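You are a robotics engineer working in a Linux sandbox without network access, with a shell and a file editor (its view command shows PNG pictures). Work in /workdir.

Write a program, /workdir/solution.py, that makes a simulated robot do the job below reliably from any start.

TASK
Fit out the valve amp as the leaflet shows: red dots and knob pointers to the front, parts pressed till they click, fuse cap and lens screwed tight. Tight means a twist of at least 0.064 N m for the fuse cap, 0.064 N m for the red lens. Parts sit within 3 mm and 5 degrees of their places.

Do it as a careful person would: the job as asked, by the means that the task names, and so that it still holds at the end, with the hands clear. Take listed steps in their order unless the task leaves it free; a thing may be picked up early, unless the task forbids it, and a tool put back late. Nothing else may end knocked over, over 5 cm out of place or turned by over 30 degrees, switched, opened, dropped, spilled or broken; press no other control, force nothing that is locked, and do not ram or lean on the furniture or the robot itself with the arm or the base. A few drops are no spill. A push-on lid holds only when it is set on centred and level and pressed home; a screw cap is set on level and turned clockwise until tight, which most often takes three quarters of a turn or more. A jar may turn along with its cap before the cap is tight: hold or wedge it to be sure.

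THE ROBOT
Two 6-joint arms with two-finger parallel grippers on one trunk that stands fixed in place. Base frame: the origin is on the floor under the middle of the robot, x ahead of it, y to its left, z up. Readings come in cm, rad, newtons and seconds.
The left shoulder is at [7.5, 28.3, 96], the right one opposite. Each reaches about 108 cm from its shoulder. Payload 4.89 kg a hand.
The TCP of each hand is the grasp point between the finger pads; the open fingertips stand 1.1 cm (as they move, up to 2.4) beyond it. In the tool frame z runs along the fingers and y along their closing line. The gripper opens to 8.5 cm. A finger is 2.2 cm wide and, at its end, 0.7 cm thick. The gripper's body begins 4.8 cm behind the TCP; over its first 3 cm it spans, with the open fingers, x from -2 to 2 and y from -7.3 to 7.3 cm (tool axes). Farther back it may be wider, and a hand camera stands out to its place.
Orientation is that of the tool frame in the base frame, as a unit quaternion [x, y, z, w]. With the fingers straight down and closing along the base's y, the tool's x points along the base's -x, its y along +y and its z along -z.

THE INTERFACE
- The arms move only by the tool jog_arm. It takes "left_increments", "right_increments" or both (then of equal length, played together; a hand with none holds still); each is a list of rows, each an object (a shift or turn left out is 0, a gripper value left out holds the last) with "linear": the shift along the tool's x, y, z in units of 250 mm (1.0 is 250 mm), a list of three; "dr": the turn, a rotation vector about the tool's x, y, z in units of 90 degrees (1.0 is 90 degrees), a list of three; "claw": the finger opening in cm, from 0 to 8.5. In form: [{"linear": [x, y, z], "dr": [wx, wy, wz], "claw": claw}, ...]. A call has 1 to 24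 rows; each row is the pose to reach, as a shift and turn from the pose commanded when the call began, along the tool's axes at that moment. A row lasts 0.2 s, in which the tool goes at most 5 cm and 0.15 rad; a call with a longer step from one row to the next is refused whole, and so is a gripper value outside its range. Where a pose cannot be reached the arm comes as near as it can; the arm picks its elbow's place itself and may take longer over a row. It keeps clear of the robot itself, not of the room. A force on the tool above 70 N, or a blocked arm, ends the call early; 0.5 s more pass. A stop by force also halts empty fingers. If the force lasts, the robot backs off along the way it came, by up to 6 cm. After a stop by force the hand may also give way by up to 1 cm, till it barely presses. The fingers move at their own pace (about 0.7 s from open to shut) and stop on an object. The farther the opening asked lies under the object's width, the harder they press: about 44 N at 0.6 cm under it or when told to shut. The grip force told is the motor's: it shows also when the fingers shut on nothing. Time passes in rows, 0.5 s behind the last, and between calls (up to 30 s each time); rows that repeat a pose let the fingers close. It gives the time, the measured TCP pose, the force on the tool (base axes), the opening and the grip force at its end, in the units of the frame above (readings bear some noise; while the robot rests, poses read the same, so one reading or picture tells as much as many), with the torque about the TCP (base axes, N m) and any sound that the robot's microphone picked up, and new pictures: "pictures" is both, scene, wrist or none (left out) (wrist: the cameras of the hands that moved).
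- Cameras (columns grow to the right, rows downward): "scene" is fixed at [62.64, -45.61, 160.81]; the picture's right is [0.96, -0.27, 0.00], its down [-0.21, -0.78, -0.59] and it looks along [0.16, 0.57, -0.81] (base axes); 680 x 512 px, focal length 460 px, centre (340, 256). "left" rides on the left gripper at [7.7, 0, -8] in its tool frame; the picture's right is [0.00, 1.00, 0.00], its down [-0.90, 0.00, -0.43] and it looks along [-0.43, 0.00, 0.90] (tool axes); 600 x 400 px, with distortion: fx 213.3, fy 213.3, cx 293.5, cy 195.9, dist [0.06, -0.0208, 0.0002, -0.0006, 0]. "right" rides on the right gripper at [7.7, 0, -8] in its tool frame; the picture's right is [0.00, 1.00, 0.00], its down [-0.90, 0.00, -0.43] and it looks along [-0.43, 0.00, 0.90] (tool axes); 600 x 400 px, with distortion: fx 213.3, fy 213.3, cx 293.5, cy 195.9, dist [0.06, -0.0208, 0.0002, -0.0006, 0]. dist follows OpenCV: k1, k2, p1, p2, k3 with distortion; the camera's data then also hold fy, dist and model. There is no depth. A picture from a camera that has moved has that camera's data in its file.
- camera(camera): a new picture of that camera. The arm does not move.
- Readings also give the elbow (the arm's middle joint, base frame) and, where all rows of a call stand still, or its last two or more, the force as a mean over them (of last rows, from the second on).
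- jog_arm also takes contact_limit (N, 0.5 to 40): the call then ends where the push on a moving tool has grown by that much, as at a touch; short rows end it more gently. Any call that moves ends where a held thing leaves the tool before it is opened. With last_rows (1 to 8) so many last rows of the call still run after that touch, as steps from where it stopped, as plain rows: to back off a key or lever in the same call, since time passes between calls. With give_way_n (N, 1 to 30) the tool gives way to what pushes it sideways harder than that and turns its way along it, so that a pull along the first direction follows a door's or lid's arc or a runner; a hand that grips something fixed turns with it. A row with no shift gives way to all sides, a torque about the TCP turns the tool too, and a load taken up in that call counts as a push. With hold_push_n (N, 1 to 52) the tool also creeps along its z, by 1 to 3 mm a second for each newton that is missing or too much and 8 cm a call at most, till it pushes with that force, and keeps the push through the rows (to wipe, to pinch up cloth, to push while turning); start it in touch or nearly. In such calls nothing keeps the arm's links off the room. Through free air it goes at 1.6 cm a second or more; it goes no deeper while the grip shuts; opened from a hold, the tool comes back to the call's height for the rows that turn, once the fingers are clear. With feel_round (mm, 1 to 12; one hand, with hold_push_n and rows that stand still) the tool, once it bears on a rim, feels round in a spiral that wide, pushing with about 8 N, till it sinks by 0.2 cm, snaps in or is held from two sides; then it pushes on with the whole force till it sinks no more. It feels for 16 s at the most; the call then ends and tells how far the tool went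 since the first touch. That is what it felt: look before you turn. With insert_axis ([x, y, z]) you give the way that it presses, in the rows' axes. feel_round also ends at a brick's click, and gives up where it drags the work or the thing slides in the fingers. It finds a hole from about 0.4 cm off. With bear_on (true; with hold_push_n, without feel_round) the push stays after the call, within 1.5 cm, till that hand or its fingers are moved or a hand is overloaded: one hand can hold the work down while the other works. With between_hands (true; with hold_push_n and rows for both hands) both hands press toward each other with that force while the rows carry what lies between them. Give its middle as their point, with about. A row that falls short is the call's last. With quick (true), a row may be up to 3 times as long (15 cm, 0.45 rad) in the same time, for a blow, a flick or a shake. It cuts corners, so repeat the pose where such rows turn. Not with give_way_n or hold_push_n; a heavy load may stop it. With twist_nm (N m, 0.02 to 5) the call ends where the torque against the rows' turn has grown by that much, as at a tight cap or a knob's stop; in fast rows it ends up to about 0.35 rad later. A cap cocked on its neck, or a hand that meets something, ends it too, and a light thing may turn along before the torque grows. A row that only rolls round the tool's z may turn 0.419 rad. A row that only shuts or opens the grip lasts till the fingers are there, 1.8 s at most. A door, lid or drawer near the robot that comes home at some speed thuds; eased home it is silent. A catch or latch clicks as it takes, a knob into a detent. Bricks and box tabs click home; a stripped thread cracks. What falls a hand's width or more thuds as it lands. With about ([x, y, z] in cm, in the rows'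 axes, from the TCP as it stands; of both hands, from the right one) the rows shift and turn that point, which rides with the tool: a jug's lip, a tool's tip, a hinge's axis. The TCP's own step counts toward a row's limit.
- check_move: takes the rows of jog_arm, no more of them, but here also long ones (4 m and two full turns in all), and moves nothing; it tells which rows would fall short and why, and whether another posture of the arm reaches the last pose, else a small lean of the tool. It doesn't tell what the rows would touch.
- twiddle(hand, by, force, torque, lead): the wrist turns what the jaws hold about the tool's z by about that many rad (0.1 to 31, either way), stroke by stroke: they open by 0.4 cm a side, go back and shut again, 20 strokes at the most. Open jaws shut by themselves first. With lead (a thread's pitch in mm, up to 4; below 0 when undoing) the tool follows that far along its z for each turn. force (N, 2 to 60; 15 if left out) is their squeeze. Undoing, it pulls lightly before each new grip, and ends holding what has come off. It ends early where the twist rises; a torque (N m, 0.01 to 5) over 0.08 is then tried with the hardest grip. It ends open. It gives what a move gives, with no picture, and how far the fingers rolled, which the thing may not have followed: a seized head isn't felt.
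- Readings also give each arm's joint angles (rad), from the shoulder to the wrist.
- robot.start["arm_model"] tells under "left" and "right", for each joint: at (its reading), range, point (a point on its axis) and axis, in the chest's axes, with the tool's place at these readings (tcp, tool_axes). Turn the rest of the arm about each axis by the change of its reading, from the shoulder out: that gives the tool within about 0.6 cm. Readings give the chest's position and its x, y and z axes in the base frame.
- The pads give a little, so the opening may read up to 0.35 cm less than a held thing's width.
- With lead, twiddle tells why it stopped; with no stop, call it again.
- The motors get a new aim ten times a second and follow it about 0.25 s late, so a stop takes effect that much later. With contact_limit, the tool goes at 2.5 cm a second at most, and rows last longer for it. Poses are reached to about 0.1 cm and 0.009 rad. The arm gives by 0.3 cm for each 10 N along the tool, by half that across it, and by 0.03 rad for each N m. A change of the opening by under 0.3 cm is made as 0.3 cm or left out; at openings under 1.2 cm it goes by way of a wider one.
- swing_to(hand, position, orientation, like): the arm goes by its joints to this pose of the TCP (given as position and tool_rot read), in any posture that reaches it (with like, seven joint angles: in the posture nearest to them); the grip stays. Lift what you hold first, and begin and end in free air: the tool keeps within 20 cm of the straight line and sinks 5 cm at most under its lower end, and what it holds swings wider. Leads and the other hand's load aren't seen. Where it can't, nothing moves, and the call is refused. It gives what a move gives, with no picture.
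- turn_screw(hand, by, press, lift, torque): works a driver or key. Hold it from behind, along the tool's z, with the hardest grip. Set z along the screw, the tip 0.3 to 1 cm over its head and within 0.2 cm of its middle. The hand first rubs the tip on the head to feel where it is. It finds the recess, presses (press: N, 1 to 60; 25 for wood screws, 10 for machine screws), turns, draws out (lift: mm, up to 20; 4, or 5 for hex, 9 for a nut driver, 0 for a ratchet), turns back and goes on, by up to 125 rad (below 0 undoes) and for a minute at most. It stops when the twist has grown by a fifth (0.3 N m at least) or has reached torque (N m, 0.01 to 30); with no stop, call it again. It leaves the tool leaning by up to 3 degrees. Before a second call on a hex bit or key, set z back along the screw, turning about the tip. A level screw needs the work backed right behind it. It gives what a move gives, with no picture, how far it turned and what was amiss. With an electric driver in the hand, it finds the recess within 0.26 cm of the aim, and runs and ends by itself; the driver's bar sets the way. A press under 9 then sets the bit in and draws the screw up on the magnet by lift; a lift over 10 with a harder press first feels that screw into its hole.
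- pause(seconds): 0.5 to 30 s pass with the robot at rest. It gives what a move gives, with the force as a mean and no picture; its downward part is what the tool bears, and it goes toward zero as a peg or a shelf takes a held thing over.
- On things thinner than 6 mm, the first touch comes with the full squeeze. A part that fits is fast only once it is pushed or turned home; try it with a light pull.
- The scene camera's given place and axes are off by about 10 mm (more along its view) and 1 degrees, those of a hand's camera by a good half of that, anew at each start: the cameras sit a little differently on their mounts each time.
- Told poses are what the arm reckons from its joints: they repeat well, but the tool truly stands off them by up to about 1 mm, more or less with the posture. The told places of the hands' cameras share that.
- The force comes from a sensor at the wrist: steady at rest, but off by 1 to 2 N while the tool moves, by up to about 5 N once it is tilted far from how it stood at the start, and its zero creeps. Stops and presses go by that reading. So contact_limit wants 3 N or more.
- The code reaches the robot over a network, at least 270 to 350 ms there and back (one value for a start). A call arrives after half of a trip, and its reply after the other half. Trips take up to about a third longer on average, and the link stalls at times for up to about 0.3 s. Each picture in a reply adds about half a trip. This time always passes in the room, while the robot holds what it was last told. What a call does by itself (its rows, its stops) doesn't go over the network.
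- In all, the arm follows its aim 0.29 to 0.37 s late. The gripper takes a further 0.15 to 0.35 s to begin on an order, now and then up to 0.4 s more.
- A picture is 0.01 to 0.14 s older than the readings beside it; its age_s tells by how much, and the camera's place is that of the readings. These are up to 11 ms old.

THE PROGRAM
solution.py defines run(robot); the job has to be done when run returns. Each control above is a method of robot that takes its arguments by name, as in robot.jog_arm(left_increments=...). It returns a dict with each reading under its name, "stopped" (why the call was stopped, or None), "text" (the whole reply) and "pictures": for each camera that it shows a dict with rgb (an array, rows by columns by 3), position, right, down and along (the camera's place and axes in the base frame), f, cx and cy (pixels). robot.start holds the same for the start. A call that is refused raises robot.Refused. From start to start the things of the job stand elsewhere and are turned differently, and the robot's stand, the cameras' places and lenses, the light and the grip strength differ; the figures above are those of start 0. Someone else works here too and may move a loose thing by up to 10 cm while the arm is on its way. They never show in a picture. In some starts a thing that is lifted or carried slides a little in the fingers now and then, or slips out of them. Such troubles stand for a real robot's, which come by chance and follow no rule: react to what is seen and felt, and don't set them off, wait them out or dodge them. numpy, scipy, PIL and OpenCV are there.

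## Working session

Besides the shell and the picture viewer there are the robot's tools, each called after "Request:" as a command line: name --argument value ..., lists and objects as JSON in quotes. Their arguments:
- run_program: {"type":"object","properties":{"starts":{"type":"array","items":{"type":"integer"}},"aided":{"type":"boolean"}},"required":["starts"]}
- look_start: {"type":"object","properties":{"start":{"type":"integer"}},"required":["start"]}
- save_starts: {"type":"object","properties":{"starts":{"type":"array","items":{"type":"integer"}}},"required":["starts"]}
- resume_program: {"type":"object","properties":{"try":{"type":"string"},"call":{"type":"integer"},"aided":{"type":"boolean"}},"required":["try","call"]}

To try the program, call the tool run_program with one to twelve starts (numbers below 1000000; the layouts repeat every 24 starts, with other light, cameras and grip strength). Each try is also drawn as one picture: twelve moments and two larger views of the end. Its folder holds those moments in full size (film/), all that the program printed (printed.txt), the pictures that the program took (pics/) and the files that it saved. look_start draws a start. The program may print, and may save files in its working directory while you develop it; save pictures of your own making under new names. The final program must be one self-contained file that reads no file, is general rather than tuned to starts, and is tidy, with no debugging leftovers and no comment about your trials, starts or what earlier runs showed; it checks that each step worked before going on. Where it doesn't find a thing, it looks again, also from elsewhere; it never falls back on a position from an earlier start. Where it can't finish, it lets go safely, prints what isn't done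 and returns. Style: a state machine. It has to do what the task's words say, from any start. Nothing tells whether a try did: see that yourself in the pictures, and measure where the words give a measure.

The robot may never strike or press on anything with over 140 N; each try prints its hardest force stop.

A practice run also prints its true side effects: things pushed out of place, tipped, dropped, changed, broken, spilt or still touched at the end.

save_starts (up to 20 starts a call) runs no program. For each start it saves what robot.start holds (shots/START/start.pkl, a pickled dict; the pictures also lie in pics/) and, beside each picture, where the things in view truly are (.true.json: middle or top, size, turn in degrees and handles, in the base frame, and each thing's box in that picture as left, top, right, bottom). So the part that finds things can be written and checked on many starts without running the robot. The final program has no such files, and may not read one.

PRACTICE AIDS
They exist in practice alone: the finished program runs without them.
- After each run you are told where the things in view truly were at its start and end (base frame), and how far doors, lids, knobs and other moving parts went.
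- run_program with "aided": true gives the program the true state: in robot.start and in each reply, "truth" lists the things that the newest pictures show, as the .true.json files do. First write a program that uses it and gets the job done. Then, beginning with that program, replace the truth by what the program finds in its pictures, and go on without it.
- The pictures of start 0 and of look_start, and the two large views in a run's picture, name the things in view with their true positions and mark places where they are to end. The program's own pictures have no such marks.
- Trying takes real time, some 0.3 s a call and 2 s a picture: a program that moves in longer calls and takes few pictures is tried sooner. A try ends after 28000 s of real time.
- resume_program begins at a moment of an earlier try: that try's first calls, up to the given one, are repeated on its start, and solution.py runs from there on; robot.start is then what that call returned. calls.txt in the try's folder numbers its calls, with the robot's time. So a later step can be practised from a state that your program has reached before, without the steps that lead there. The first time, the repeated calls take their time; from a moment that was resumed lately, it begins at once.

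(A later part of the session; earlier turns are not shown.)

```bash
cd /workdir && cat src/a_geometry.py src/b_models.py
```

```text
"""Fits out the valve amp in the leaflet's order.

The program finds the amp, calibrates the hand cameras on its red dots and then, part by part,
finds the part by fitting its shape to pictures, plans a grasp, sets the part down and takes it
anew where that is needed, and presses or screws it home. `Fitter` at the end is the state machine.

Lengths are in cm, and poses are 4x4 matrices (or stacks of them). The amp's frame has its origin
in the middle of the top plate, x towards the back and y to the left. A part's frame has its
origin in the middle of its foot, z towards its top and x towards its red dot or pointer.
"""
from contextlib import suppress
from dataclasses import dataclass, field, replace
from functools import cached_property, lru_cache
from itertools import product

import cv2
import numpy as np
from scipy.ndimage import gaussian_filter, grey_dilation
from scipy.optimize import least_squares
from scipy.spatial.transform import Rotation

RANDOM = np.random.default_rng(0)
UP = np.array([0.0, 0.0, 1.0])


# ---------------------------------------------------------------- geometry

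def pose_of(rotation, position):
    rotation, position = np.asarray(rotation, float), np.asarray(position, float)
    pose = np.zeros(np.broadcast_shapes(rotation.shape[:-2], position.shape[:-1]) + (4, 4))
    pose[..., :3, :3], pose[..., :3, 3], pose[..., 3, 3] = rotation, position, 1
    return pose


def vectors(*parts):
    return np.stack(np.broadcast_arrays(*parts), -1).astype(float)


def shift(x=0.0, y=0.0, z=0.0):
    return pose_of(np.eye(3), vectors(x, y, z))


def spin(rotation_vectors):
    flat = Rotation.from_rotvec(np.reshape(rotation_vectors, (-1, 3))).as_matrix()
    return pose_of(flat.reshape(np.shape(rotation_vectors) + (3,)), np.zeros(3))


def turn(axis, degrees):
    i, j = {"x": (1, 2), "y": (2, 0), "z": (0, 1)}[axis]
    pose = np.tile(np.eye(4), np.shape(degrees) + (1, 1))
    pose[..., i, i] = pose[..., j, j] = np.cos(np.radians(degrees))
    pose[..., j, i] = np.sin(np.radians(degrees))
    pose[..., i, j] = -pose[..., j, i]
    return pose


def inverse(pose):
    rotation = np.swapaxes(pose[..., :3, :3], -1, -2)
    return pose_of(rotation, -(rotation @ pose[..., :3, 3:])[..., 0])


def place(pose, points):
    """Points (M, 3) given in each pose's frame, in the outer frame: (..., M, 3)."""
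    return np.asarray(points, float) @ np.swapaxes(pose[..., :3, :3], -1, -2) + pose[..., None, :3, 3]


def origin(pose):
    return pose[..., :3, 3]


def axis_of(pose, name):
    return pose[..., :3, "xyz".index(name)]


def length(v):
    return np.sqrt(dot(v, v))


def unit(v):
    return v / np.maximum(length(v), 1e-9)[..., None]


def dot(a, b):
    return np.einsum("...i,...i->...", a, b)


def angle(a, b):
    return np.degrees(np.arccos(np.clip(dot(unit(a), unit(b)), -1, 1)))


def heading(v):
    return np.degrees(np.arctan2(v[..., 1], v[..., 0]))


def wrap(degrees):
    return (degrees + 180) % 360 - 180


def aimed(position, z, x):
    """The pose whose z axis is `z` and whose x axis lies as near to `x` as it can."""
    z, x = np.broadcast_arrays(unit(np.asarray(z, float)), np.asarray(x, float))
    y = unit(np.cross(z, x))
    return pose_of(np.stack([np.cross(y, z), y, z], -1), position)


def grid(*ranges):
    """All combinations of the ranges' values, as one flat array for each range."""
    return [a.ravel() for a in np.meshgrid(*[np.asarray(r, float) for r in ranges], indexing="ij")]


@dataclass
class Solid:
    """A box, or a cylinder along its z if `round`."""
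    pose: np.ndarray
    half: np.ndarray
    round: bool = False

    def moved(self, pose):
        return Solid(pose @ self.pose, self.half, self.round)

    def distance(self, points):
        local = np.abs((points - origin(self.pose).astype(points.dtype)) @ self.pose[:3, :3].astype(points.dtype))
        x, y, z = (local[..., i] - float(self.half[i]) for i in range(3))
        side = np.hypot(local[..., 0], local[..., 1]) - float(self.half[0]) if self.round else _corner(x, y)
        return _corner(side, z)

    def depth(self, eye, rays):
        """How far each ray goes from the eye till it meets the solid."""
        start = ((eye - origin(self.pose)) @ self.pose[:3, :3]).astype(np.float32)
        x, y, z = (self.pose[:3, :3].T.astype(np.float32) @ rays.T) + np.float32(1e-9)
        spans = [((-h - s) / r, (h - s) / r) for h, s, r in zip(self.half.astype(np.float32), start, (x, y, z))]
        if self.round:
            a, b = x * x + y * y, x * start[0] + y * start[1]
            root = np.sqrt(np.maximum(b * b - a * (start[0] ** 2 + start[1] ** 2 - float(self.half[0]) ** 2), 0))
            spans[:2] = [((-b - root) / a, (-b + root) / a)]
        near = np.max([np.minimum(*s) for s in spans], 0)
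        far = np.min([np.maximum(*s) for s in spans], 0)
        return np.where((near < far) & (near > 0), near, np.float32(np.inf))


def _corner(a, b):
    return np.hypot(np.maximum(a, 0), np.maximum(b, 0)) + np.minimum(np.maximum(a, b), 0)


def box(x, y, z):
    low, high = np.sort(np.array([x, y, z], float)).T
    return Solid(shift(*(low + high) / 2), (high - low) / 2)


def cylinder(x, y, radius, z):
    return Solid(shift(x, y, (z[0] + z[1]) / 2), np.array([radius, radius, (z[1] - z[0]) / 2]), True)


def place_balls(pose, balls):
    """Balls (M, 4) are centres with radii."""
    centres = place(pose, balls[:, :3])
    return np.concatenate([centres, np.broadcast_to(balls[:, 3:], centres.shape[:-1] + (1,))], -1)


def clearance(balls, solids, cap=3.0):
    """For each set of balls (..., M, 4), its least distance from the solids, up to `cap`."""
    sets = balls.reshape((-1,) + balls.shape[-2:]).astype(np.float32)
    least = np.full(len(sets), cap, np.float32)
    if len(sets):
        middle = sets[..., :3].mean(0)
        spread = (length(sets[..., :3] - middle) + sets[..., 3]).max(0)
        for solid in solids:
            near = sets[:, solid.distance(middle) - spread < cap]
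            if near.size:
                least = np.minimum(least, (solid.distance(near[..., :3]) - near[..., 3]).min(1))
    return least.reshape(balls.shape[:-2])


def gap_between(balls, others):
    """For each set of balls (..., M, 4), its least distance from the matching set of others."""
    a, b = balls[..., :3], others[..., :3]
    squares = dot(a, a)[..., :, None] + dot(b, b)[..., None, :] - 2 * a @ np.swapaxes(b, -1, -2)
    return (np.sqrt(np.maximum(squares, 0)) - balls[..., :, None, 3] - others[..., None, :, 3]).min((-1, -2))


# ---------------------------------------------------------------- the robot's shape

SIDE = {"left": 1, "right": -1}
OTHER = {"left": "right", "right": "left"}
UPPER_ARM, FOREARM, WRIST_ACROSS, WRIST_AHEAD, TOOL_LENGTH = 42.5, 39.2, 13.4, 10.0, 24.2
REACH = UPPER_ARM + FOREARM
CAMERA_IN_TOOL = np.array([7.7, 0.0, -8.0])
POINTING_DOWN = np.diag([1.0, -1.0, -1.0, 1.0])
WIDE_OPEN = 8.5


def shoulder(hand):
    return np.array([6.0, 42.0 * SIDE[hand], 96.0])


def posture_for(hand, tool):
    """The arm's posture at tool poses, and how far (in cm or the like) it is from its limits.

    A posture is: the heading of the arm's plane, the wrist's distance and height in that plane,
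    and the wrist's pitch, swing and roll."""
    side, along, across = SIDE[hand], axis_of(tool, "z"), axis_of(tool, "x")
    wrist = origin(tool) - TOOL_LENGTH * along - shoulder(hand)
    radius = np.maximum(length(wrist[..., :2]), WRIST_ACROSS + 1)
    plane = np.arctan2(wrist[..., 1], wrist[..., 0]) + side * np.arcsin(WRIST_ACROSS / radius)
    out, normal = vectors(np.cos(plane), np.sin(plane), 0), vectors(-np.sin(plane), np.cos(plane), 0)
    link = unit(np.cross(along, normal))
    pitch = np.arctan2(-link[..., 2], dot(link, out))
    swing = np.arccos(np.clip(-side * dot(along, normal), -1, 1))
    roll = np.arctan2(dot(np.cross(link, across), along), -dot(link, across))
    wrist = wrist - WRIST_AHEAD * link
    posture = vectors(plane, dot(wrist, out), wrist[..., 2], pitch, swing, roll)
    slack = np.min([REACH - length(posture[..., 1:3]), posture[..., 1] - 22, 30 * (3.02 - np.abs(roll)),
                    30 * (np.sin(swing) - 0.35), 30 * (1.2 - pitch), 30 * (pitch + 1.7)], 0)
    return posture, slack


def arm_at(hand, posture):
    """The tool's poses at these postures, and balls that cover the arm's links."""
    side = SIDE[hand]
    plane, far, high, pitch, swing, roll = (posture[..., i, None] for i in range(6))
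    out = np.cos(plane) * [1, 0, 0] + np.sin(plane) * [0, 1, 0]
    normal = np.cross(UP, out)
    link = np.cos(pitch) * out - np.sin(pitch) * UP
    along = -side * np.cos(swing) * normal + np.sin(swing) * np.cross(normal, link)
    first = shoulder(hand) + far * out + high * UP
    second = first - side * WRIST_ACROSS * normal
    third = second + WRIST_AHEAD * link
    tool = aimed(third + TOOL_LENGTH * along, along, -np.cos(roll) * link + np.sin(roll) * np.cross(along, link))
    span = np.hypot(far, high)
    rise = np.arctan2(high, far) + np.arccos(np.clip(
        (span ** 2 + UPPER_ARM ** 2 - FOREARM ** 2) / (2 * span * UPPER_ARM), -1, 1))
    elbow = shoulder(hand) + UPPER_ARM * (np.cos(rise) * out + np.sin(rise) * UP)
    balls = [(elbow + t * (first - elbow), 5.5) for t in np.linspace(0, 1, 7)]
    balls += [(shoulder(hand) + t * (elbow - shoulder(hand)) - side * 13.8 * normal, 7) for t in (0.4, 0.6, 0.8, 1)]
    balls += [((first + second) / 2, 4.5), (second, 5.8), (third, 5.8)]
    return tool, np.stack([np.concatenate([c, np.full_like(plane, r)], -1) for c, r in balls], -2)


def fingertip(gap):
    """How far the fingertips stand beyond the TCP at this opening."""
    return 2.4 + 5.7 * (np.sqrt(1 - ((gap / 2 - 0.586) / 5.7) ** 2) - 0.9947)


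@lru_cache(None)
def gripper_balls(gap):
    """Balls that cover the gripper and its camera, in the tool's frame."""
    y, z = gap / 2, fingertip(gap)
    finger = [(x, y + 0.35, z - 0.35, 0.35) for x in (-0.75, 0, 0.75)]
    finger += [(x, y + out, z - back, 0.1) for x in (-1, 1) for out, back in ((0.1, 0.1), (0.6, 0.1), (1.25, 0.9))]
    finger += [(x, y + 0.68, z - back, 0.68) for x in (-0.5, 0.5) for back in (1.2, 2.1, 3, 3.9)]
    finger += [(x, y + out, z - 5.1, 0.75) for x in (-0.65, 0.65) for out in (0.95, 1.8, 2.6)]
    for t in (0.3, 0.6, 0.9):
        finger += [(x, (1 - t) * (y + 0.95) + t * 1.3, (1 - t) * (z - 5.1) - t * 8.3, 0.8) for x in (-1.2, 1.2)]
        finger += [(0, (1 - t) * (y + 2.6) + t * 6, (1 - t) * (z - 5.1) - t * (8.5 - 0.26 * gap), 1.1)]
    body = [(0, y, -6.8, 2) for y in (-1, 1)] + [(0, y, -9, 2.7) for y in (-2, 2)]
    body += [(0, 0, -z, 4.1) for z in (12.8, 16, 19.5)] + [(-3.8, y, -10.3, 2.1) for y in (-0.7, 0.7)]
    body += [(8.2, 0, -9.3, 2), (5.5, 0, -11, 1.2)]
    return np.array(finger + [(x, -y, z, r) for x, y, z, r in finger] + body)


def gripper_solids(gap):
    """What a hand's camera sees of its own gripper, in the tool's frame."""
    y, z = gap / 2, fingertip(gap)
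    solids = [box((-2.1, 2.1), (-3, 3), (-10, -4.7))]
    for s in (-1, 1):
        solids += [box((-1.2, 1.2), (s * (y - 0.05), s * (y + 1.45)), (z - 4.4, z + 0.1)),
                   box((-1.5, 1.5), (s * y, s * (y + 3.4)), (z - 5.7, z - 4.2)),
                   box((-2.05, 2.05), (s * 0.6 * y, s * 7.3), (-8.5, z - 4.6))]
    return solids


# ---------------------------------------------------------------- the amp and its tray

PLATE_HEIGHT = 79.7
TABLE, TRAY, FOAM = -5.7, -5.2, -4.0
RED_DOTS = np.array([(-4.18, y, 0.03) for y in (12.2, 6.6, 1.0, -5.8, -12.2)] + [(3.62, y, 0.03) for y in (11.6, 5.8, 0)])
PLATE, FRONT_STRIP = box((-10, 10), (-16, 16), (TRAY, 0)), box((-10, -4.8), (-16, 16), (TRAY, 0))
TRANSFORMER = box((2.9, 9.5), (-14.6, -6.9), (0, 6.4))
BIG_FOAM, SMALL_FOAM = box((-2.7, 9.5), (19.5, 37.5), (TRAY, FOAM)), box((-10.3, -5.7), (20.5, 36.5), (TRAY, -4.3))
FUSE_BLOCK = box((-9.75, -7.25), (-22.25, -19.75), (TRAY, -3.9))
AMP_SOLIDS = [
    PLATE, TRANSFORMER, BIG_FOAM, SMALL_FOAM, FUSE_BLOCK,
    *[cylinder(5.8, y, 1.5, (0, 1.0)) for y in (11.6, 5.8, 0)],
    *[cylinder(-2, y, 1.5, (0, 1.0)) for y in (-5.8, -12.2)],
    *[cylinder(-2, y, 1.25, (0, 1.55)) for y in (12.2, 6.6, 1.0)],
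    *[cylinder(-7.6, y, 0.3, (0, 1.4)) for y in (12.5, 7.5, 2.5, -2.5)],
    cylinder(-7.6, -7.6, 0.5, (0, 0.9)), cylinder(-7.6, -13, 0.95, (0, 1.2)), cylinder(-7.6, -13, 0.58, (0, 1.85)),
]
TRAY_SOLIDS = [
    box((-30, 60), (-80, 80), (TABLE - 6, TABLE)), box((-12.6, 12.6), (-39.5, 39.5), (TABLE, TRAY)),
    *[box((12.2 * s, 12.7 * s), (-39.5, 39.5), (TABLE, -4.4)) for s in (-1, 1)],
    *[box((-12.6, 12.6), (39.1 * s, 39.6 * s), (TABLE, -4.4)) for s in (-1, 1)],
    *[box((8.4 * s, 10.8 * s), (14.4 * t, 16.8 * t), (TRAY, -4.0)) for s in (-1, 1) for t in (-1, 1)],
]
WALL = box((-200, 200), (59, 99), (-100, 100))
CLUTTER_ZONE = box((-25, 25), (-50, 56), (TABLE, 5.5))
LEAFLET_ZONE = box((0, 10), (-26, 28), (0, 31)).moved(shift(13, 0, TABLE) @ turn("y", 30))


# ---------------------------------------------------------------- the parts

class Look:
    """Samples of how a round part looks, in a frame on its axis whose x points at the camera.

    A sample is a point, a vector and two normals; it shows if either normal faces the camera. For
    an edge the vector is its stretch of that edge, for a patch of colour its normal times its area.
    A dome's samples are offsets from its middle, in a frame that is tipped up towards the camera."""

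    def __init__(self):
        self.rows = []

    def add(self, points, vector, normal, other, paint, dome=np.nan):
        for row in zip(*np.broadcast_arrays(points, vector, normal, other)):
            self.rows.append((np.array(row), paint, dome))
        return self

    def wall(self, z, radius, paint=None, sides=True):
        """A cylinder's or cone's wall from z[0] to z[1]."""
        count = int(np.clip(round((z[1] - z[0]) / 0.7), 1, 6))
        share = (np.arange(count) + 0.5) / count
        low, high = np.broadcast_to(radius, 2)
        heights, radii, step = z[0] + share * (z[1] - z[0]), low + share * (high - low), (z[1] - z[0]) / count
        for side in (-1, 1) if sides else ():
            self.add(vectors(0, side * radii, heights), [0, side * (high - low) / count, step], UP, -UP, "edge")
        for out in outward([-42, 0, 42]) if paint else ():
            self.add(radii[:, None] * out + heights[:, None] * UP, 0.8 * out * step * low, out, out, paint)
        return self

    def ring(self, z, radius, face=0, front=True):
        """A circular edge; its far half shows only across an end face, whose normal is `face` along z."""
        count = 12 if radius > 1 else 8
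        out = outward((np.arange(count) + 0.5) * 360 / count)
        out = out if face else out[out[:, 0] > 0]
        return self.add(radius * out + z * UP, np.cross(UP, out) * radius * 6.28 / count,
                        out if front else face * UP, face * UP if face else out, "edge")

    def end(self, z, radius, face, paint, area=None):
        """A patch of colour on an end face, sampled at this radius."""
        return self.add(radius * outward([45, 135, 225, 315]) + z * UP, face * UP * (area or 2 * radius ** 2),
                        face * UP, face * UP, paint)

    def dome(self, z, radius, paint):
        x, y, _ = outward(np.arange(-75, 76, 30)).T
        self.add(radius * vectors(0, y, x), 0.52 * radius * vectors(0, x, -y), [1, 0, 0], [1, 0, 0], "edge", z)
        inside = 0.45 * radius * vectors(0, [-1, 0, 1], [0.3, 1, 0.3])
        return self.add(inside, [0.5 * radius ** 2, 0, 0], [1, 0, 0], [1, 0, 0], paint, z)

    def block(self, half, middle):
        """The twelve edges of a box."""
        axes = np.eye(3)
        for i, first, second in product(range(3), (-1, 1), (-1, 1)):
            one, two = first * axes[(i + 1) % 3], second * axes[(i + 2) % 3]
            count = int(np.clip(half[i], 0, 6))
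            for share in (np.arange(count) + 0.5) / max(count, 1) * 2 - 1:
                self.add([middle + half * (one + two + share * axes[i])], 2 * half * axes[i] / count, one, two, "edge")
        return self

    def patch(self, points, normal, area, paint):
        return self.add(points, area * np.asarray(normal), normal, normal, paint)

    @cached_property
    def table(self):
        samples, paints, domes = zip(*self.rows)
        return np.array(samples, np.float32), np.array(paints), np.array(domes, np.float32)


def outward(degrees):
    return vectors(np.cos(np.radians(degrees)), np.sin(np.radians(degrees)), 0)


@dataclass(eq=False)
class Kind:
    """A kind of part. It may be gripped between the heights in `body`. `mark` is the radius and height
    of its dot or pointer, `bore` the height and radius of a dark hole that tells its ends apart."""
    name: str
    height: float
    radius: float
    body: tuple
    look: Look
    seats: list
    mark: tuple = None
    holes: list = ()
    bore: tuple = None
    half_length: float = None

    @property
    def width(self):
        return 2 * self.radius

    @cached_property
    def solid(self):
        if self.half_length:
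            return box((-self.half_length, self.half_length), (-self.radius, self.radius), (0, self.height))
        return cylinder(0, 0, self.radius, (0, self.height))

    @cached_property
    def balls(self):
        if self.half_length:
            x, y, z = grid(np.linspace(-8.3, 8.3, 9), (-2.4, 2.4), np.linspace(0.2, 9.8, 4))
            return np.r_[vectors(x, y, z, 0.2), vectors([-9.1, 9.1], 0, 0.55, 0.55)]
        small = min(0.45, self.radius)
        rims = [(*(self.radius - small) * out[:2], z, small) for out in outward(np.arange(0, 360, 60))
                for z in (self.body[0] + small, self.height - small)]
        core = min(self.radius, self.height / 2)
        return np.array(rims + [(0, 0, small, small)]
                        + [(0, 0, z, core) for z in np.linspace(core, self.height - core, int(self.height / 1.5) + 1)])

    def samples(self, poses, eye, stride=1):
        """Points, vectors, visibility and paints of its look at these poses, seen from `eye`."""
        table, paints, domes = (column[::stride] for column in self.look.table)
        frames = poses if self.half_length else aimed(origin(poses), axis_of(poses, "z"), eye - origin(poses))
        frames = frames.astype(np.float32)
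        seen_from = place(inverse(frames), eye[None]).astype(np.float32)
        local = np.repeat(table[None], len(poses), 0)
        round_ = ~np.isnan(domes)
        if round_.any():
            middle = np.float32(domes[round_][0] * UP)
            tip = turn("y", angle(seen_from[:, 0] - middle, UP) - 90)[:, None, :3, :3]
            local[:, round_] = local[:, round_] @ np.swapaxes(tip, -1, -2)
            local[:, round_, 0] += middle
        way = seen_from - local[:, :, 0]
        facing = (dot(way, local[:, :, 2]) > 0) | (dot(way, local[:, :, 3]) > 0)
        axes = np.swapaxes(frames[:, :3, :3], -1, -2)
        return local[:, :, 0] @ axes + origin(frames)[:, None], local[:, :, 1] @ axes, facing, paints


def octal_valve(base, glass):
    look = Look().wall((1.05, 2.8), 1.58, base).ring(1.05, 1.58, -1).ring(2.8, 1.58)
    look.wall((3.9, 6.9), 0.9, "glass").ring(7.1, 1.0, 1)
    for (z0, r0), (z1, r1) in zip(glass, glass[1:]):
        look.wall((z0, z1), (r0, r1))
    return look.dome(*glass[-1], "glass")


def cage_look():
    look = Look().block(np.array([8.45, 2.55, 5]), 5 * UP)
    for s in (-1, 1):
        for normal in ([1, 0, 0], [-1, 0, 0]):
            look.patch(vectors(8.4 * s, *grid((-2.1, 2.1), (0.5, 3.5, 6.5, 9.5))), normal, 2, "black")
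        look.patch(vectors(np.linspace(-8, 8, 6), 2.55 * s, [[0.35], [9.65]]).reshape(-1, 3), [0, s, 0], 2, "black")
    return look


def leaflet_look():
    x, z = grid(np.linspace(-20.4, 20.4, 7), np.linspace(0.5, 29, 5))
    margin = (np.abs(x) > 20) | (z < 1)
    look = Look().block(np.array([21, 0.05, 14.85]), 14.85 * UP)
    return look.patch(vectors(x, 0, z)[margin], [0, 1, 0], 5, "paper")


LEAFLET = Kind("leaflet", 29.7, 0.3, None, leaflet_look(), [], half_length=21)
CAGE = Kind("cage", 10.0, 2.6, (7.2, 10), cage_look(), [(5.8, 5.8, 0)], half_length=8.5)
POWER_VALVE = Kind("power valve", 9.0, 1.45, (1.05, 7.9), octal_valve("base", [(2.9, 1.45), (7.55, 1.45)]),
                   [(5.8, 11.6, 0.1), (5.8, 5.8, 0.1)], (1.58, 1.85), [(7, 35, -5.0), (7, 28.5, -5.0)])
RECTIFIER = Kind("rectifier", 9.0, 1.78, (1.05, 7.9),
                 octal_valve("brown", [(2.9, 1.4), (5.2, 1.8), (7.0, 1.3), (7.75, 1.25)]),
                 [(5.8, 0, 0.1)], (1.58, 1.85), [(7, 22, -5.0)])
CAPACITOR = Kind("capacitor", 7.0, 1.6, (0.95, 7.0),
                 Look().wall((0.95, 2.7), 1.6, "black").wall((2.7, 7.0), 1.6, "can").ring(0.95, 1.6, -1)
                 .ring(2.7, 1.6).ring(7.0, 1.6, 1).end(7.0, 0.9, 1, "metal").end(0.95, 1.25, -1, "black", 1),
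                 [(-2, -5.8, 0.1), (-2, -12.2, 0.1)], (1.6, 1.85), [(0, 25, -5.0), (0, 32, -5.0)])
SMALL_VALVE = Kind("small valve", 5.5, 1.05, (0.75, 4.3),
                   Look().wall((0.05, 0.7), 0.55).wall((0.8, 4.25), 1.05).wall((4.25, 4.9), (1.05, 0.55))
                   .wall((4.95, 5.5), 0.1).wall((1.6, 3.7), 0.63, "glass").ring(0.75, 1.05, -1).ring(4.25, 1.05)
                   .end(4.9, 0.4, 1, "glass"),
                   [(-2, y, 0.15) for y in (12.2, 6.6, 1.0)], (1.05, 2.85), [(-8, y, -4.9) for y in (22.5, 28.5, 34.5)])
SHIELD = Kind("shield", 5.8, 1.45, (0, 5.8),
              Look().wall((0, 5.8), 1.45, "metal").wall((1.5, 4.3), 0.6).ring(0, 1.45, -1).ring(5.8, 1.42, 1)
              .ring(5.8, 0.58, 1, front=False).end(5.8, 1.0, 1, "metal", 1.2),
              [(-2, y, 0.2) for y in (12.2, 6.6, 1.0)], bore=(5.8, 0.58))
KNOB = Kind("knob", 1.7, 1.0, (0.3, 1.7),
            Look().wall((0.25, 1.7), (0.98, 0.9), "cream").ring(0.1, 1.18, -1).ring(1.7, 0.9, 1)
            .end(1.7, 0.55, 1, "cream").end(0, 0.8, -1, "cream", 0.8),
            [(-7.6, y, 0.25) for y in (12.5, 7.5, 2.5, -2.5)], (0.5, 1.7))
FUSE = Kind("fuse", 3.2, 0.3, (0, 3.2),
            Look().wall((0, 0.65), 0.3, "metal").wall((0.65, 2.55), 0.3).wall((2.55, 3.2), 0.3, "metal")
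            .ring(0, 0.3, -1).ring(0.65, 0.3).ring(2.55, 0.3).ring(3.2, 0.3, 1).end(3.2, 0.1, 1, "metal", 0.07),
            [(-7.6, -13, 0)], holes=[(-8.5, -21, TRAY)])
FUSE_CAP = Kind("fuse cap", 2.3, 0.94, (0, 2.3),
                Look().wall((0, 2.3), 0.93, "black").ring(0, 0.93, -1).ring(2.3, 0.93, 1)
                .ring(0, 0.6, -1, front=False).end(2.3, 0.55, 1, "black").end(0, 0.55, -1, "black"),
                [(-7.6, -13, 1.2)], bore=(0, 0.6))
LENS = Kind("lens", 1.55, 0.9, (0, 1.0),
            Look().wall((0, 0.9), 0.88, "metal").ring(0, 0.88, -1).ring(0.9, 0.88, 1).ring(0.95, 0.7)
            .dome(0.87, 0.68, "red").end(1.3, 0.25, 1, "red", 0.4),
            [(-7.6, -7.6, 0.3)])

ORDER = (POWER_VALVE, RECTIFIER, CAGE, CAPACITOR, SMALL_VALVE, SHIELD, KNOB, FUSE, FUSE_CAP, LENS)
PLAINEST_FIRST = (CAGE, RECTIFIER, POWER_VALVE, CAPACITOR, KNOB, FUSE_CAP, LENS, SHIELD, SMALL_VALVE, FUSE)
SCREWED = (FUSE_CAP, LENS)

# The means and spreads of each paint's lightness, redness and yellowness (see View.tones).
METAL = ((0.0, 0.02, 0.04), (0.4, 0.045, 0.055))
BLUE = ((-0.55, -0.47, -0.54), (0.35, 0.2, 0.13))
PAINTS = {
    "metal": [METAL], "blue": [BLUE], "can": [METAL, BLUE, ((-0.4, 0.15, 0.2), (0.35, 0.1, 0.14))],
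    "black": [((-1.3, 0.02, 0.01), (0.45, 0.06, 0.06))],
    "base": [((-1.35, 0.5, -0.08), (0.3, 0.18, 0.06))],
    "brown": [((-1.1, 0.72, 0.12), (0.3, 0.1, 0.07))],
    "glass": [((-0.45, 0.08, 0.06), (0.35, 0.09, 0.06))],
    "cream": [((0.05, 0.05, 0.16), (0.45, 0.025, 0.035)), ((0.55, 0.02, 0.07), (0.15, 0.03, 0.05))],
    "red": [((-0.6, 1.05, 0.07), (0.35, 0.3, 0.09))],
    "paper": [((0.35, 0.04, 0.06), (0.35, 0.05, 0.06))],
}
```

```bash
cd /workdir && cat src/c_vision.py
```

```text
# ---------------------------------------------------------------- pictures

@dataclass
class Camera:
    """A camera's error of place (a shift and a rotation vector in its axes) and how it sees the tray."""
    error: np.ndarray = field(default_factory=lambda: np.zeros(6))
    grey: np.ndarray = field(default_factory=lambda: np.full(3, 120.0))

    def corrected(self, told):
        return told @ shift(*self.error[:3]) @ spin(self.error[3:])


@lru_cache(None)
def pixel_rays(lens, width, height):
    """Unit rays, in the camera's axes, through every second pixel."""
    f, cx, cy, *distortion = lens
    pixels = np.stack(np.meshgrid(np.arange(0, width, 2.0), np.arange(0, height, 2.0)), -1)
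    return lens_rays(lens, pixels.reshape(-1, 2)).astype(np.float32)


def lens_rays(lens, pixels):
    f, cx, cy, *distortion = lens
    matrix = np.array([[f, 0, cx], [0, f, cy], [0, 0, 1]])
    flat = cv2.undistortPoints(np.reshape(pixels, (-1, 1, 2)), matrix, np.array(distortion))[:, 0]
    return unit(np.c_[flat, np.ones(len(flat))])


class View:
    """One picture with the place it was taken from; `screens` are the robot's solids in it."""

    def __init__(self, picture, camera, screens=()):
        self.rgb, self.camera, self.screens = picture["rgb"], camera, list(screens)
        self.told = aimed(picture["position"], picture["along"], picture["right"])
        self.lens = (picture["f"], picture["cx"], picture["cy"], *picture.get("dist", np.zeros(5)))
        self.size, self.maps = np.array(self.rgb.shape[1::-1]), {}
        self.relocate()

    def relocate(self):
        self.pose = self.camera.corrected(self.told)
        self.eye = origin(self.pose)

    def project(self, points):
        """Pixels of points; those behind the camera or far out of the picture get -99."""
        f, cx, cy, k1, k2, p1, p2, _ = (float(value) for value in self.lens)
        local = (points - self.eye.astype(points.dtype)) @ self.pose[:3, :3].astype(points.dtype)
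        depth = np.maximum(local[..., 2], 1e-3)
        x, y = local[..., 0] / depth, local[..., 1] / depth
        r2 = x * x + y * y
        scale = 1 + k1 * r2 + k2 * r2 * r2 + 2 * p1 * y + 2 * p2 * x
        pixels = np.stack([cx + f * (x * scale + p2 * r2), cy + f * (y * scale + p1 * r2)], -1)
        pixels[r2 > 3] = -99
        return pixels

    def on_level(self, pixels, height):
        rays = lens_rays(self.lens, pixels) @ self.pose[:3, :3].T
        return self.eye + rays * ((height - self.eye[2]) / np.minimum(rays[:, 2:], -1e-3))

    def depth_of(self, solids):
        """The distance to the nearest of these solids and the robot's, for every second pixel."""
        rays = pixel_rays(self.lens, *self.size) @ self.pose[:3, :3].T.astype(np.float32)
        depth = np.full(len(rays), 999, np.float32)
        for solid in [*solids, *self.screens]:
            way = origin(solid.pose) - self.eye
            cone = np.sqrt(max(dot(way, way) - dot(solid.half, solid.half), 0))
            hit = np.flatnonzero(rays @ way.astype(np.float32) > (cone or -np.inf))
            depth[hit] = np.minimum(depth[hit], solid.depth(self.eye, rays[hit]))
        return depth.reshape(-1, (self.size[0] + 1) // 2)

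    @cached_property
    def dots(self):
        """Pixels of small, bright red spots on a light ground."""
        red, green, blue = cv2.split(cv2.GaussianBlur(self.rgb.astype(np.float32), (0, 0), 0.6))
        ground = cv2.morphologyEx(green, cv2.MORPH_CLOSE, cv2.getStructuringElement(cv2.MORPH_ELLIPSE, (17, 17)))
        redness = np.clip((red - green) / (ground + 10) - 0.1, 0, None)
        light = (green > 0.75 * ground) & (red < 1.25 * green) & (ground > 70)
        spots = (redness > 0.08) & (green < 0.85 * ground) & (red > 0.65 * ground)
        count, labels, stats, _ = cv2.connectedComponentsWithStats(spots.astype(np.uint8))
        found = []
        for i in range(1, count):
            x, y, width, height, area = stats[i]
            if area < 3 or max(width, height) > 18 or min(x, y, *(self.size - [x + width, y + height])) < 4:
                continue
            window = np.s_[y - 3:y + height + 3, x - 3:x + width + 3]
            away = cv2.distanceTransform((labels[window] != i).astype(np.uint8), cv2.DIST_L2, 3)
            if light[window][(away > 1.5) & (away < 3)].mean() > 0.6:
                moments = cv2.moments(redness[window] * (away < 1.5))
                found.append((x - 3 + moments["m10"] / moments["m00"], y - 3 + moments["m01"] / moments["m00"]))
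        return np.reshape(found, (-1, 2))

    @cached_property
    def edges(self):
        """Edge strength from 0 to 1, as a vector at twice the angle of the gradient."""
        image = np.log(cv2.GaussianBlur(self.rgb.astype(np.float32), (0, 0), 0.8) + 20)
        grey = image.mean(2, keepdims=True)
        image = grey + 1.5 * (image - grey)
        x, y = cv2.Sobel(image, -1, 1, 0, scale=1 / 8), cv2.Sobel(image, -1, 0, 1, scale=1 / 8)
        doubled = np.dstack([(x * x - y * y).mean(2), 2 * (x * y).mean(2)])
        strength = np.sqrt(length(doubled)) + 1e-6
        peak = cv2.GaussianBlur(cv2.dilate(strength, np.ones((3, 3))), (0, 0), 0.7)
        noise = 0.008 + 1.5 * np.median(strength)
        return doubled * ((strength / peak) ** 2 / (strength ** 2 + noise ** 2))[..., None]

    @cached_property
    def busy(self):
        """How strong the strongest edge near each pixel is."""
        return cv2.dilate(cv2.GaussianBlur(length(self.edges), (0, 0), 1), np.ones((25, 25))) * 1.5

    @cached_property
    def tones(self):
        """Lightness, redness and yellowness, as logarithms relative to the tray's grey."""
        red, green, blue = cv2.split(np.log((cv2.GaussianBlur(self.rgb.astype(np.float32), (0, 0), 0.8) + 6)
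                                            / (self.camera.grey + 6)))
        return np.dstack([(red + green + blue) / 3, red - green, green - blue]).astype(np.float32)

    @cached_property
    def commonness(self):
        """The density of each pixel's tone among those of the picture."""
        steps = np.float32([0.15, 0.03, 0.03])
        cells = tuple(np.clip(self.tones / steps + 32, 0, 63).astype(int).transpose(2, 0, 1))
        counted = np.ravel_multi_index(cells, (64,) * 3)[::2, ::2][self.depth_of([]) > 100]
        counts = np.bincount(counted, minlength=64 ** 3).reshape((64,) * 3)
        return gaussian_filter(counts / counts.sum() / steps.prod(), 0.8)[cells].astype(np.float32)

    def likeness(self, paint):
        """How much more each pixel looks like the paint than like the picture at large, from -1 to 1."""
        offs = [((self.tones - np.float32(mean)) / np.float32(spread), np.prod(spread)) for mean, spread in PAINTS[paint]]
        density = np.mean([np.exp(-dot(off, off) / 2) / np.float32(15.75 * room) for off, room in offs], 0)
        return np.tanh(0.4 * np.log((density + 0.05) / (self.commonness + 0.5)))

    def map(self, paint, blur):
        if (paint, blur) not in self.maps:
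            if blur:
                gain = np.hypot(1, blur / 1.1) if paint == "edge" else 1
                image = gain * cv2.GaussianBlur(self.map(paint, 0), (0, 0), blur)
            else:
                image = self.edges if paint == "edge" else self.likeness(paint)
            self.maps[paint, blur] = image.astype(np.float32)
        return self.maps[paint, blur]


def sample(image, pixels, mode=cv2.INTER_LINEAR):
    """The image's values at pixels (..., 2); 0 outside."""
    flat = pixels.reshape(-1, 2).astype(np.float32)
    padded = np.pad(flat, ((0, -len(flat) % 1024 or 1024), (0, 0))).reshape(-1, 1024, 2)
    values = cv2.remap(image, padded, None, mode)
    return values.reshape((-1,) + image.shape[2:])[:len(flat)].reshape(pixels.shape[:-1] + image.shape[2:])


# ---------------------------------------------------------------- finding the amp

def guess_amp(views, not_at=()):
    """The amp's rough pose from its red and cream top and the pink foam beside it."""
    points = vectors(*np.meshgrid(np.arange(-13.0, 14), np.arange(-24.0, 41), indexing="ij"), 0)
    template = np.full(points.shape, (125, 120, 115), np.float32)
    for solid, colour in ((PLATE, (205, 195, 160)), (FRONT_STRIP, (115, 35, 40)), (TRANSFORMER, (45, 45, 45)),
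                          (BIG_FOAM, (190, 105, 120)), (SMALL_FOAM, (170, 105, 115))):
        template[solid.distance(points + origin(solid.pose) * UP) <= 0] = colour
    floor = vectors(*np.meshgrid(np.arange(-60.0, 201), np.arange(-130.0, 131), indexing="ij"), PLATE_HEIGHT)

    def traits(rgb):
        red, green, blue = cv2.split(np.log(cv2.GaussianBlur(rgb, (0, 0), 0.8) + 15))
        return np.dstack([0.7 * green, 2 * (red - green), 2 * (blue - green)])

    maps = []
    for view in views:
        pixels = view.project(floor)
        seen = sample(view.depth_of([]), pixels / 2, cv2.INTER_NEAREST) > 100
        flat = traits(sample(cv2.GaussianBlur(view.rgb, (0, 0), 1).astype(np.float32), pixels))
        flat[~seen] = flat[seen].mean(0)
        maps.append(flat + RANDOM.normal(0, 0.05, flat.shape).astype(np.float32))
    guesses = []
    for yaw in range(-90, 91, 3):
        rotation = cv2.getRotationMatrix2D((130, 130), -yaw, 1)
        scores = [cv2.matchTemplate(cv2.warpAffine(m, rotation, (261, 261), borderMode=cv2.BORDER_REPLICATE),
                                    traits(template), cv2.TM_CCOEFF_NORMED) for m in maps]
        total = (np.clip(scores, 0, 1) ** 4).sum(0)
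        row, column = np.unravel_index(total.argmax(), total.shape)
        amp = shift(70, 0, PLATE_HEIGHT) @ turn("z", yaw) @ shift(row - 117, column - 106)
        if all(length(origin(amp) - origin(wrong)) > 6 for wrong in not_at):
            guesses.append((total.max(), amp))
    return max(guesses, key=lambda guess: guess[0], default=(0, None))[1]


def match_dots(view, amp, solids, reach):
    """The plate's dots that the view shows, and their pixels, if the amp is within `reach` of `amp`."""
    dots = place(amp, RED_DOTS)
    rims = dots[:, None] + 0.3 * vectors([1, -1, 0, 0], [0, 0, 1, -1], 0)
    depth = sample(view.depth_of(solids), view.project(rims) / 2, cv2.INTER_NEAREST)
    dots = np.flatnonzero((depth > length(rims - view.eye) - 0.6).all(1) | (reach > 2))
    best = (0, RED_DOTS[:0], view.dots[:0])
    if len(view.dots) and len(dots):
        seen = place(inverse(amp), view.on_level(view.dots, amp[2, 3]))
        for yaw, scale in product(np.linspace(-2.5, 2.5, 11) * reach, 1 + np.linspace(-0.04, 0.04, 7) * reach):
            model = scale * place(turn("z", yaw), RED_DOTS[dots])
            offsets = seen[None] - model[:, None]
            for offset in offsets[length(offsets) < reach]:
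                misses = length(offsets - offset)
                hit = misses.min(1) < 0.45
                merit = hit.sum() - 0.1 * length(offset) - misses.min(1)[hit].mean()
                if merit > best[0]:
                    best = merit, RED_DOTS[dots][hit], view.dots[misses.argmin(1)[hit]]
    return best[1:]


def adjust(amp, sightings, cameras=()):
    """Fit the amp's pose, and these cameras' errors, to (view, dots, pixels) sightings."""
    def apply(values):
        for i, camera in enumerate(cameras):
            camera.error = values[4 + 6 * i:10 + 6 * i]
        return amp @ shift(*values[:3]) @ turn("z", values[3])

    def misfit(values):
        moved = apply(values)
        for view, _, _ in sightings:
            view.relocate()
        pixels = [(view.project(place(moved, dots)) - seen).ravel() / 0.3 for view, dots, seen in sightings]
        priors = [values[:2] / 3, [values[2] / (0.1 if cameras else 0.005), values[3] / (5 if cameras else 0.4)]]
        priors += [camera.error / ([0.4, 0.4, 1.0] + [0.012] * 3) for camera in cameras]
        return np.concatenate(pixels + priors)

    values = np.concatenate([np.zeros(4)] + [camera.error for camera in cameras])
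    for loss in ("linear", "soft_l1", "cauchy"):
        values = least_squares(misfit, values, loss=loss, f_scale=2, x_scale="jac").x
    misfit(values)
    return apply(values)


def tray_grey(views, amp, solids):
    """The tray's colour in these views of one camera."""
    floor = place(amp, vectors(*grid(np.arange(-11, 12), np.arange(-32, 39)), TRAY + 0.05))
    colours = np.concatenate([sample(view.rgb, view.project(floor))[Evidence(view, solids).shows(floor)]
                              for view in views])
    return np.median(colours, 0) if len(colours) > 50 else Camera().grey


# ---------------------------------------------------------------- fitting shapes to pictures

class Evidence:
    """A view's edges and colours, for judging where a part may be among the known solids."""

    def __init__(self, view, solids):
        self.view, self.depth = view, view.depth_of(solids)

    def shows(self, points, pixels=None):
        pixels = self.view.project(points) if pixels is None else pixels
        return sample(self.depth, pixels / 2, cv2.INTER_NEAREST) > length(points - self.view.eye) - 0.3

    def weigh(self, kind, poses, blur, stride):
        """For each pose: the edge evidence and its weight, the colour evidence and its weight."""
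        view = self.view
        points, stretch, facing, paints = kind.samples(poses, view.eye, stride)
        pixels = view.project(points)
        seen = facing & self.shows(points, pixels)
        sums = np.zeros((4, len(poses)), np.float32)
        for paint in set(paints):
            these = paints == paint
            found = sample(view.map(paint, blur), pixels[:, these])
            if paint == "edge":
                x, y = np.moveaxis(view.project(points[:, these] + 0.1 * stretch[:, these]) - pixels[:, these], -1, 0)
                square = x * x + y * y + 1e-9
                found = np.clip((found[..., 0] * (y * y - x * x) - found[..., 1] * 2 * x * y) / square, -0.5, 1)
                weight, row = np.minimum(10 * np.sqrt(square), 30) * seen[:, these], 0
            else:
                way = view.eye.astype(np.float32) - points[:, these]
                area = np.maximum(dot(way, stretch[:, these]), 0) * view.lens[0] / dot(way, way)
                weight, row = area * seen[:, these], 2
            sums[row:row + 2] += (found * weight).sum(1), weight.sum(1)
        return sums


def judge(kind, poses, evidence, blur=0, stride=1):
    """How well the pictures bear out each pose, from about 0 for nothing there to 1."""
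    sums = np.zeros((4, len(poses)))
    middles = place(poses, [kind.height / 2 * UP])[:, 0]
    for one in evidence:
        pixels = one.view.project(middles)
        margin = one.view.lens[0] * kind.height / 2 / length(middles - one.view.eye)[:, None]
        inside = np.flatnonzero(((pixels > -margin) & (pixels < one.view.size + margin) & (pixels != -99)).all(1))
        for first in range(0, len(inside), 4000):
            these = inside[first:first + 4000]
            sums[:, these] += stride * one.weigh(kind, poses[these], blur, stride)
    outline = 2 * kind.height + 4 * kind.radius
    return 0.7 * sums[0] / (sums[1] + 4 * outline) + 0.3 * sums[2] / (sums[3] + 4 * kind.height * kind.radius)


def climb(merit, starts, spread, rounds=5, tries=40):
    """Improve each row of `starts` by a shrinking random search; gives the rows and their merits."""
    best = centre = np.array(starts, float)
    rows = np.arange(len(best))
    for _ in range(rounds):
        trials = centre[:, None] + RANDOM.normal(size=(len(best), tries, best.shape[1])) * spread
        trials[:, 0], trials[:, 1] = best, centre
        merits = merit(trials.reshape(-1, best.shape[1])).reshape(-1, tries)
        order = np.argsort(-merits)
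        best, centre = trials[rows, order[:, 0]], trials[rows[:, None], order[:, :max(tries // 8, 2)]].mean(1)
        spread = 0.62 * np.asarray(spread)
    return best, merits.max(1)


def find_mark(kind, pose, evidence):
    """The angle from the pose's x axis to the part's dot or pointer, and how clearly that shows."""
    radius, height = kind.mark
    degrees = np.arange(-180, 180, 2)
    on_top = height == kind.height
    ring = place(pose, radius * outward(degrees) + height * UP)
    normals = axis_of(pose, "z") if on_top else outward(degrees) @ pose[:3, :3].T
    beside = 20 if on_top else int(np.degrees(0.55 / radius) / 2)
    total, weights = np.zeros(len(degrees)), np.full(len(degrees), 0.15)
    for one in evidence:
        view = one.view
        spread = 0.2 * unit(ring - ring.mean(0)) if on_top else 0.12 * axis_of(pose, "z")
        pixels = view.project(np.array([ring - spread, ring, ring + spread]))
        red, green, _ = (sample(view.rgb.astype(np.float32), pixels).mean(0) / view.camera.grey).T
        signal = gaussian_filter(-0.5 * np.log(green + 0.05) if on_top else red - 1.6 * green, 2, mode="wrap")
        way = view.eye - ring
        weight = np.clip(dot(unit(way), normals) - 0.15, 0, 0.5) * 2 * one.shows(ring) * 15 / length(way)
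        total += weight * (signal - np.maximum(np.roll(signal, beside), np.roll(signal, -beside)))
        weights += weight
    profile = total / weights
    peak = np.clip(profile - 0.5 * profile.max(), 0, None) * (np.abs(wrap(degrees - degrees[profile.argmax()])) < 30)
    return heading(peak @ outward(degrees)), profile.max()


def bore_shows(kind, pose, evidence):
    """Above 0 if the pictures show the bore where this pose has it, below 0 if they show none there."""
    height, radius = kind.bore
    rings = place(pose, np.concatenate([r * outward(np.arange(0, 360, 45)) for r in (radius / 2, (radius + kind.radius) / 2)])
                  + height * UP)
    total, weights = 0.0, 0.1
    for one in evidence:
        way = one.view.eye - rings.mean(0)
        weight = max(dot(unit(way), axis_of(pose, "z")) * (1 if height else -1) - 0.3, 0) * 20 / length(way)
        weight *= one.shows(rings).all()
        inner, outer = np.median(sample(one.view.tones, one.view.project(rings))[:, 0].reshape(2, -1), 1)
        total, weights = total + weight * (outer - inner - 0.2), weights + weight
    return total / weights
```

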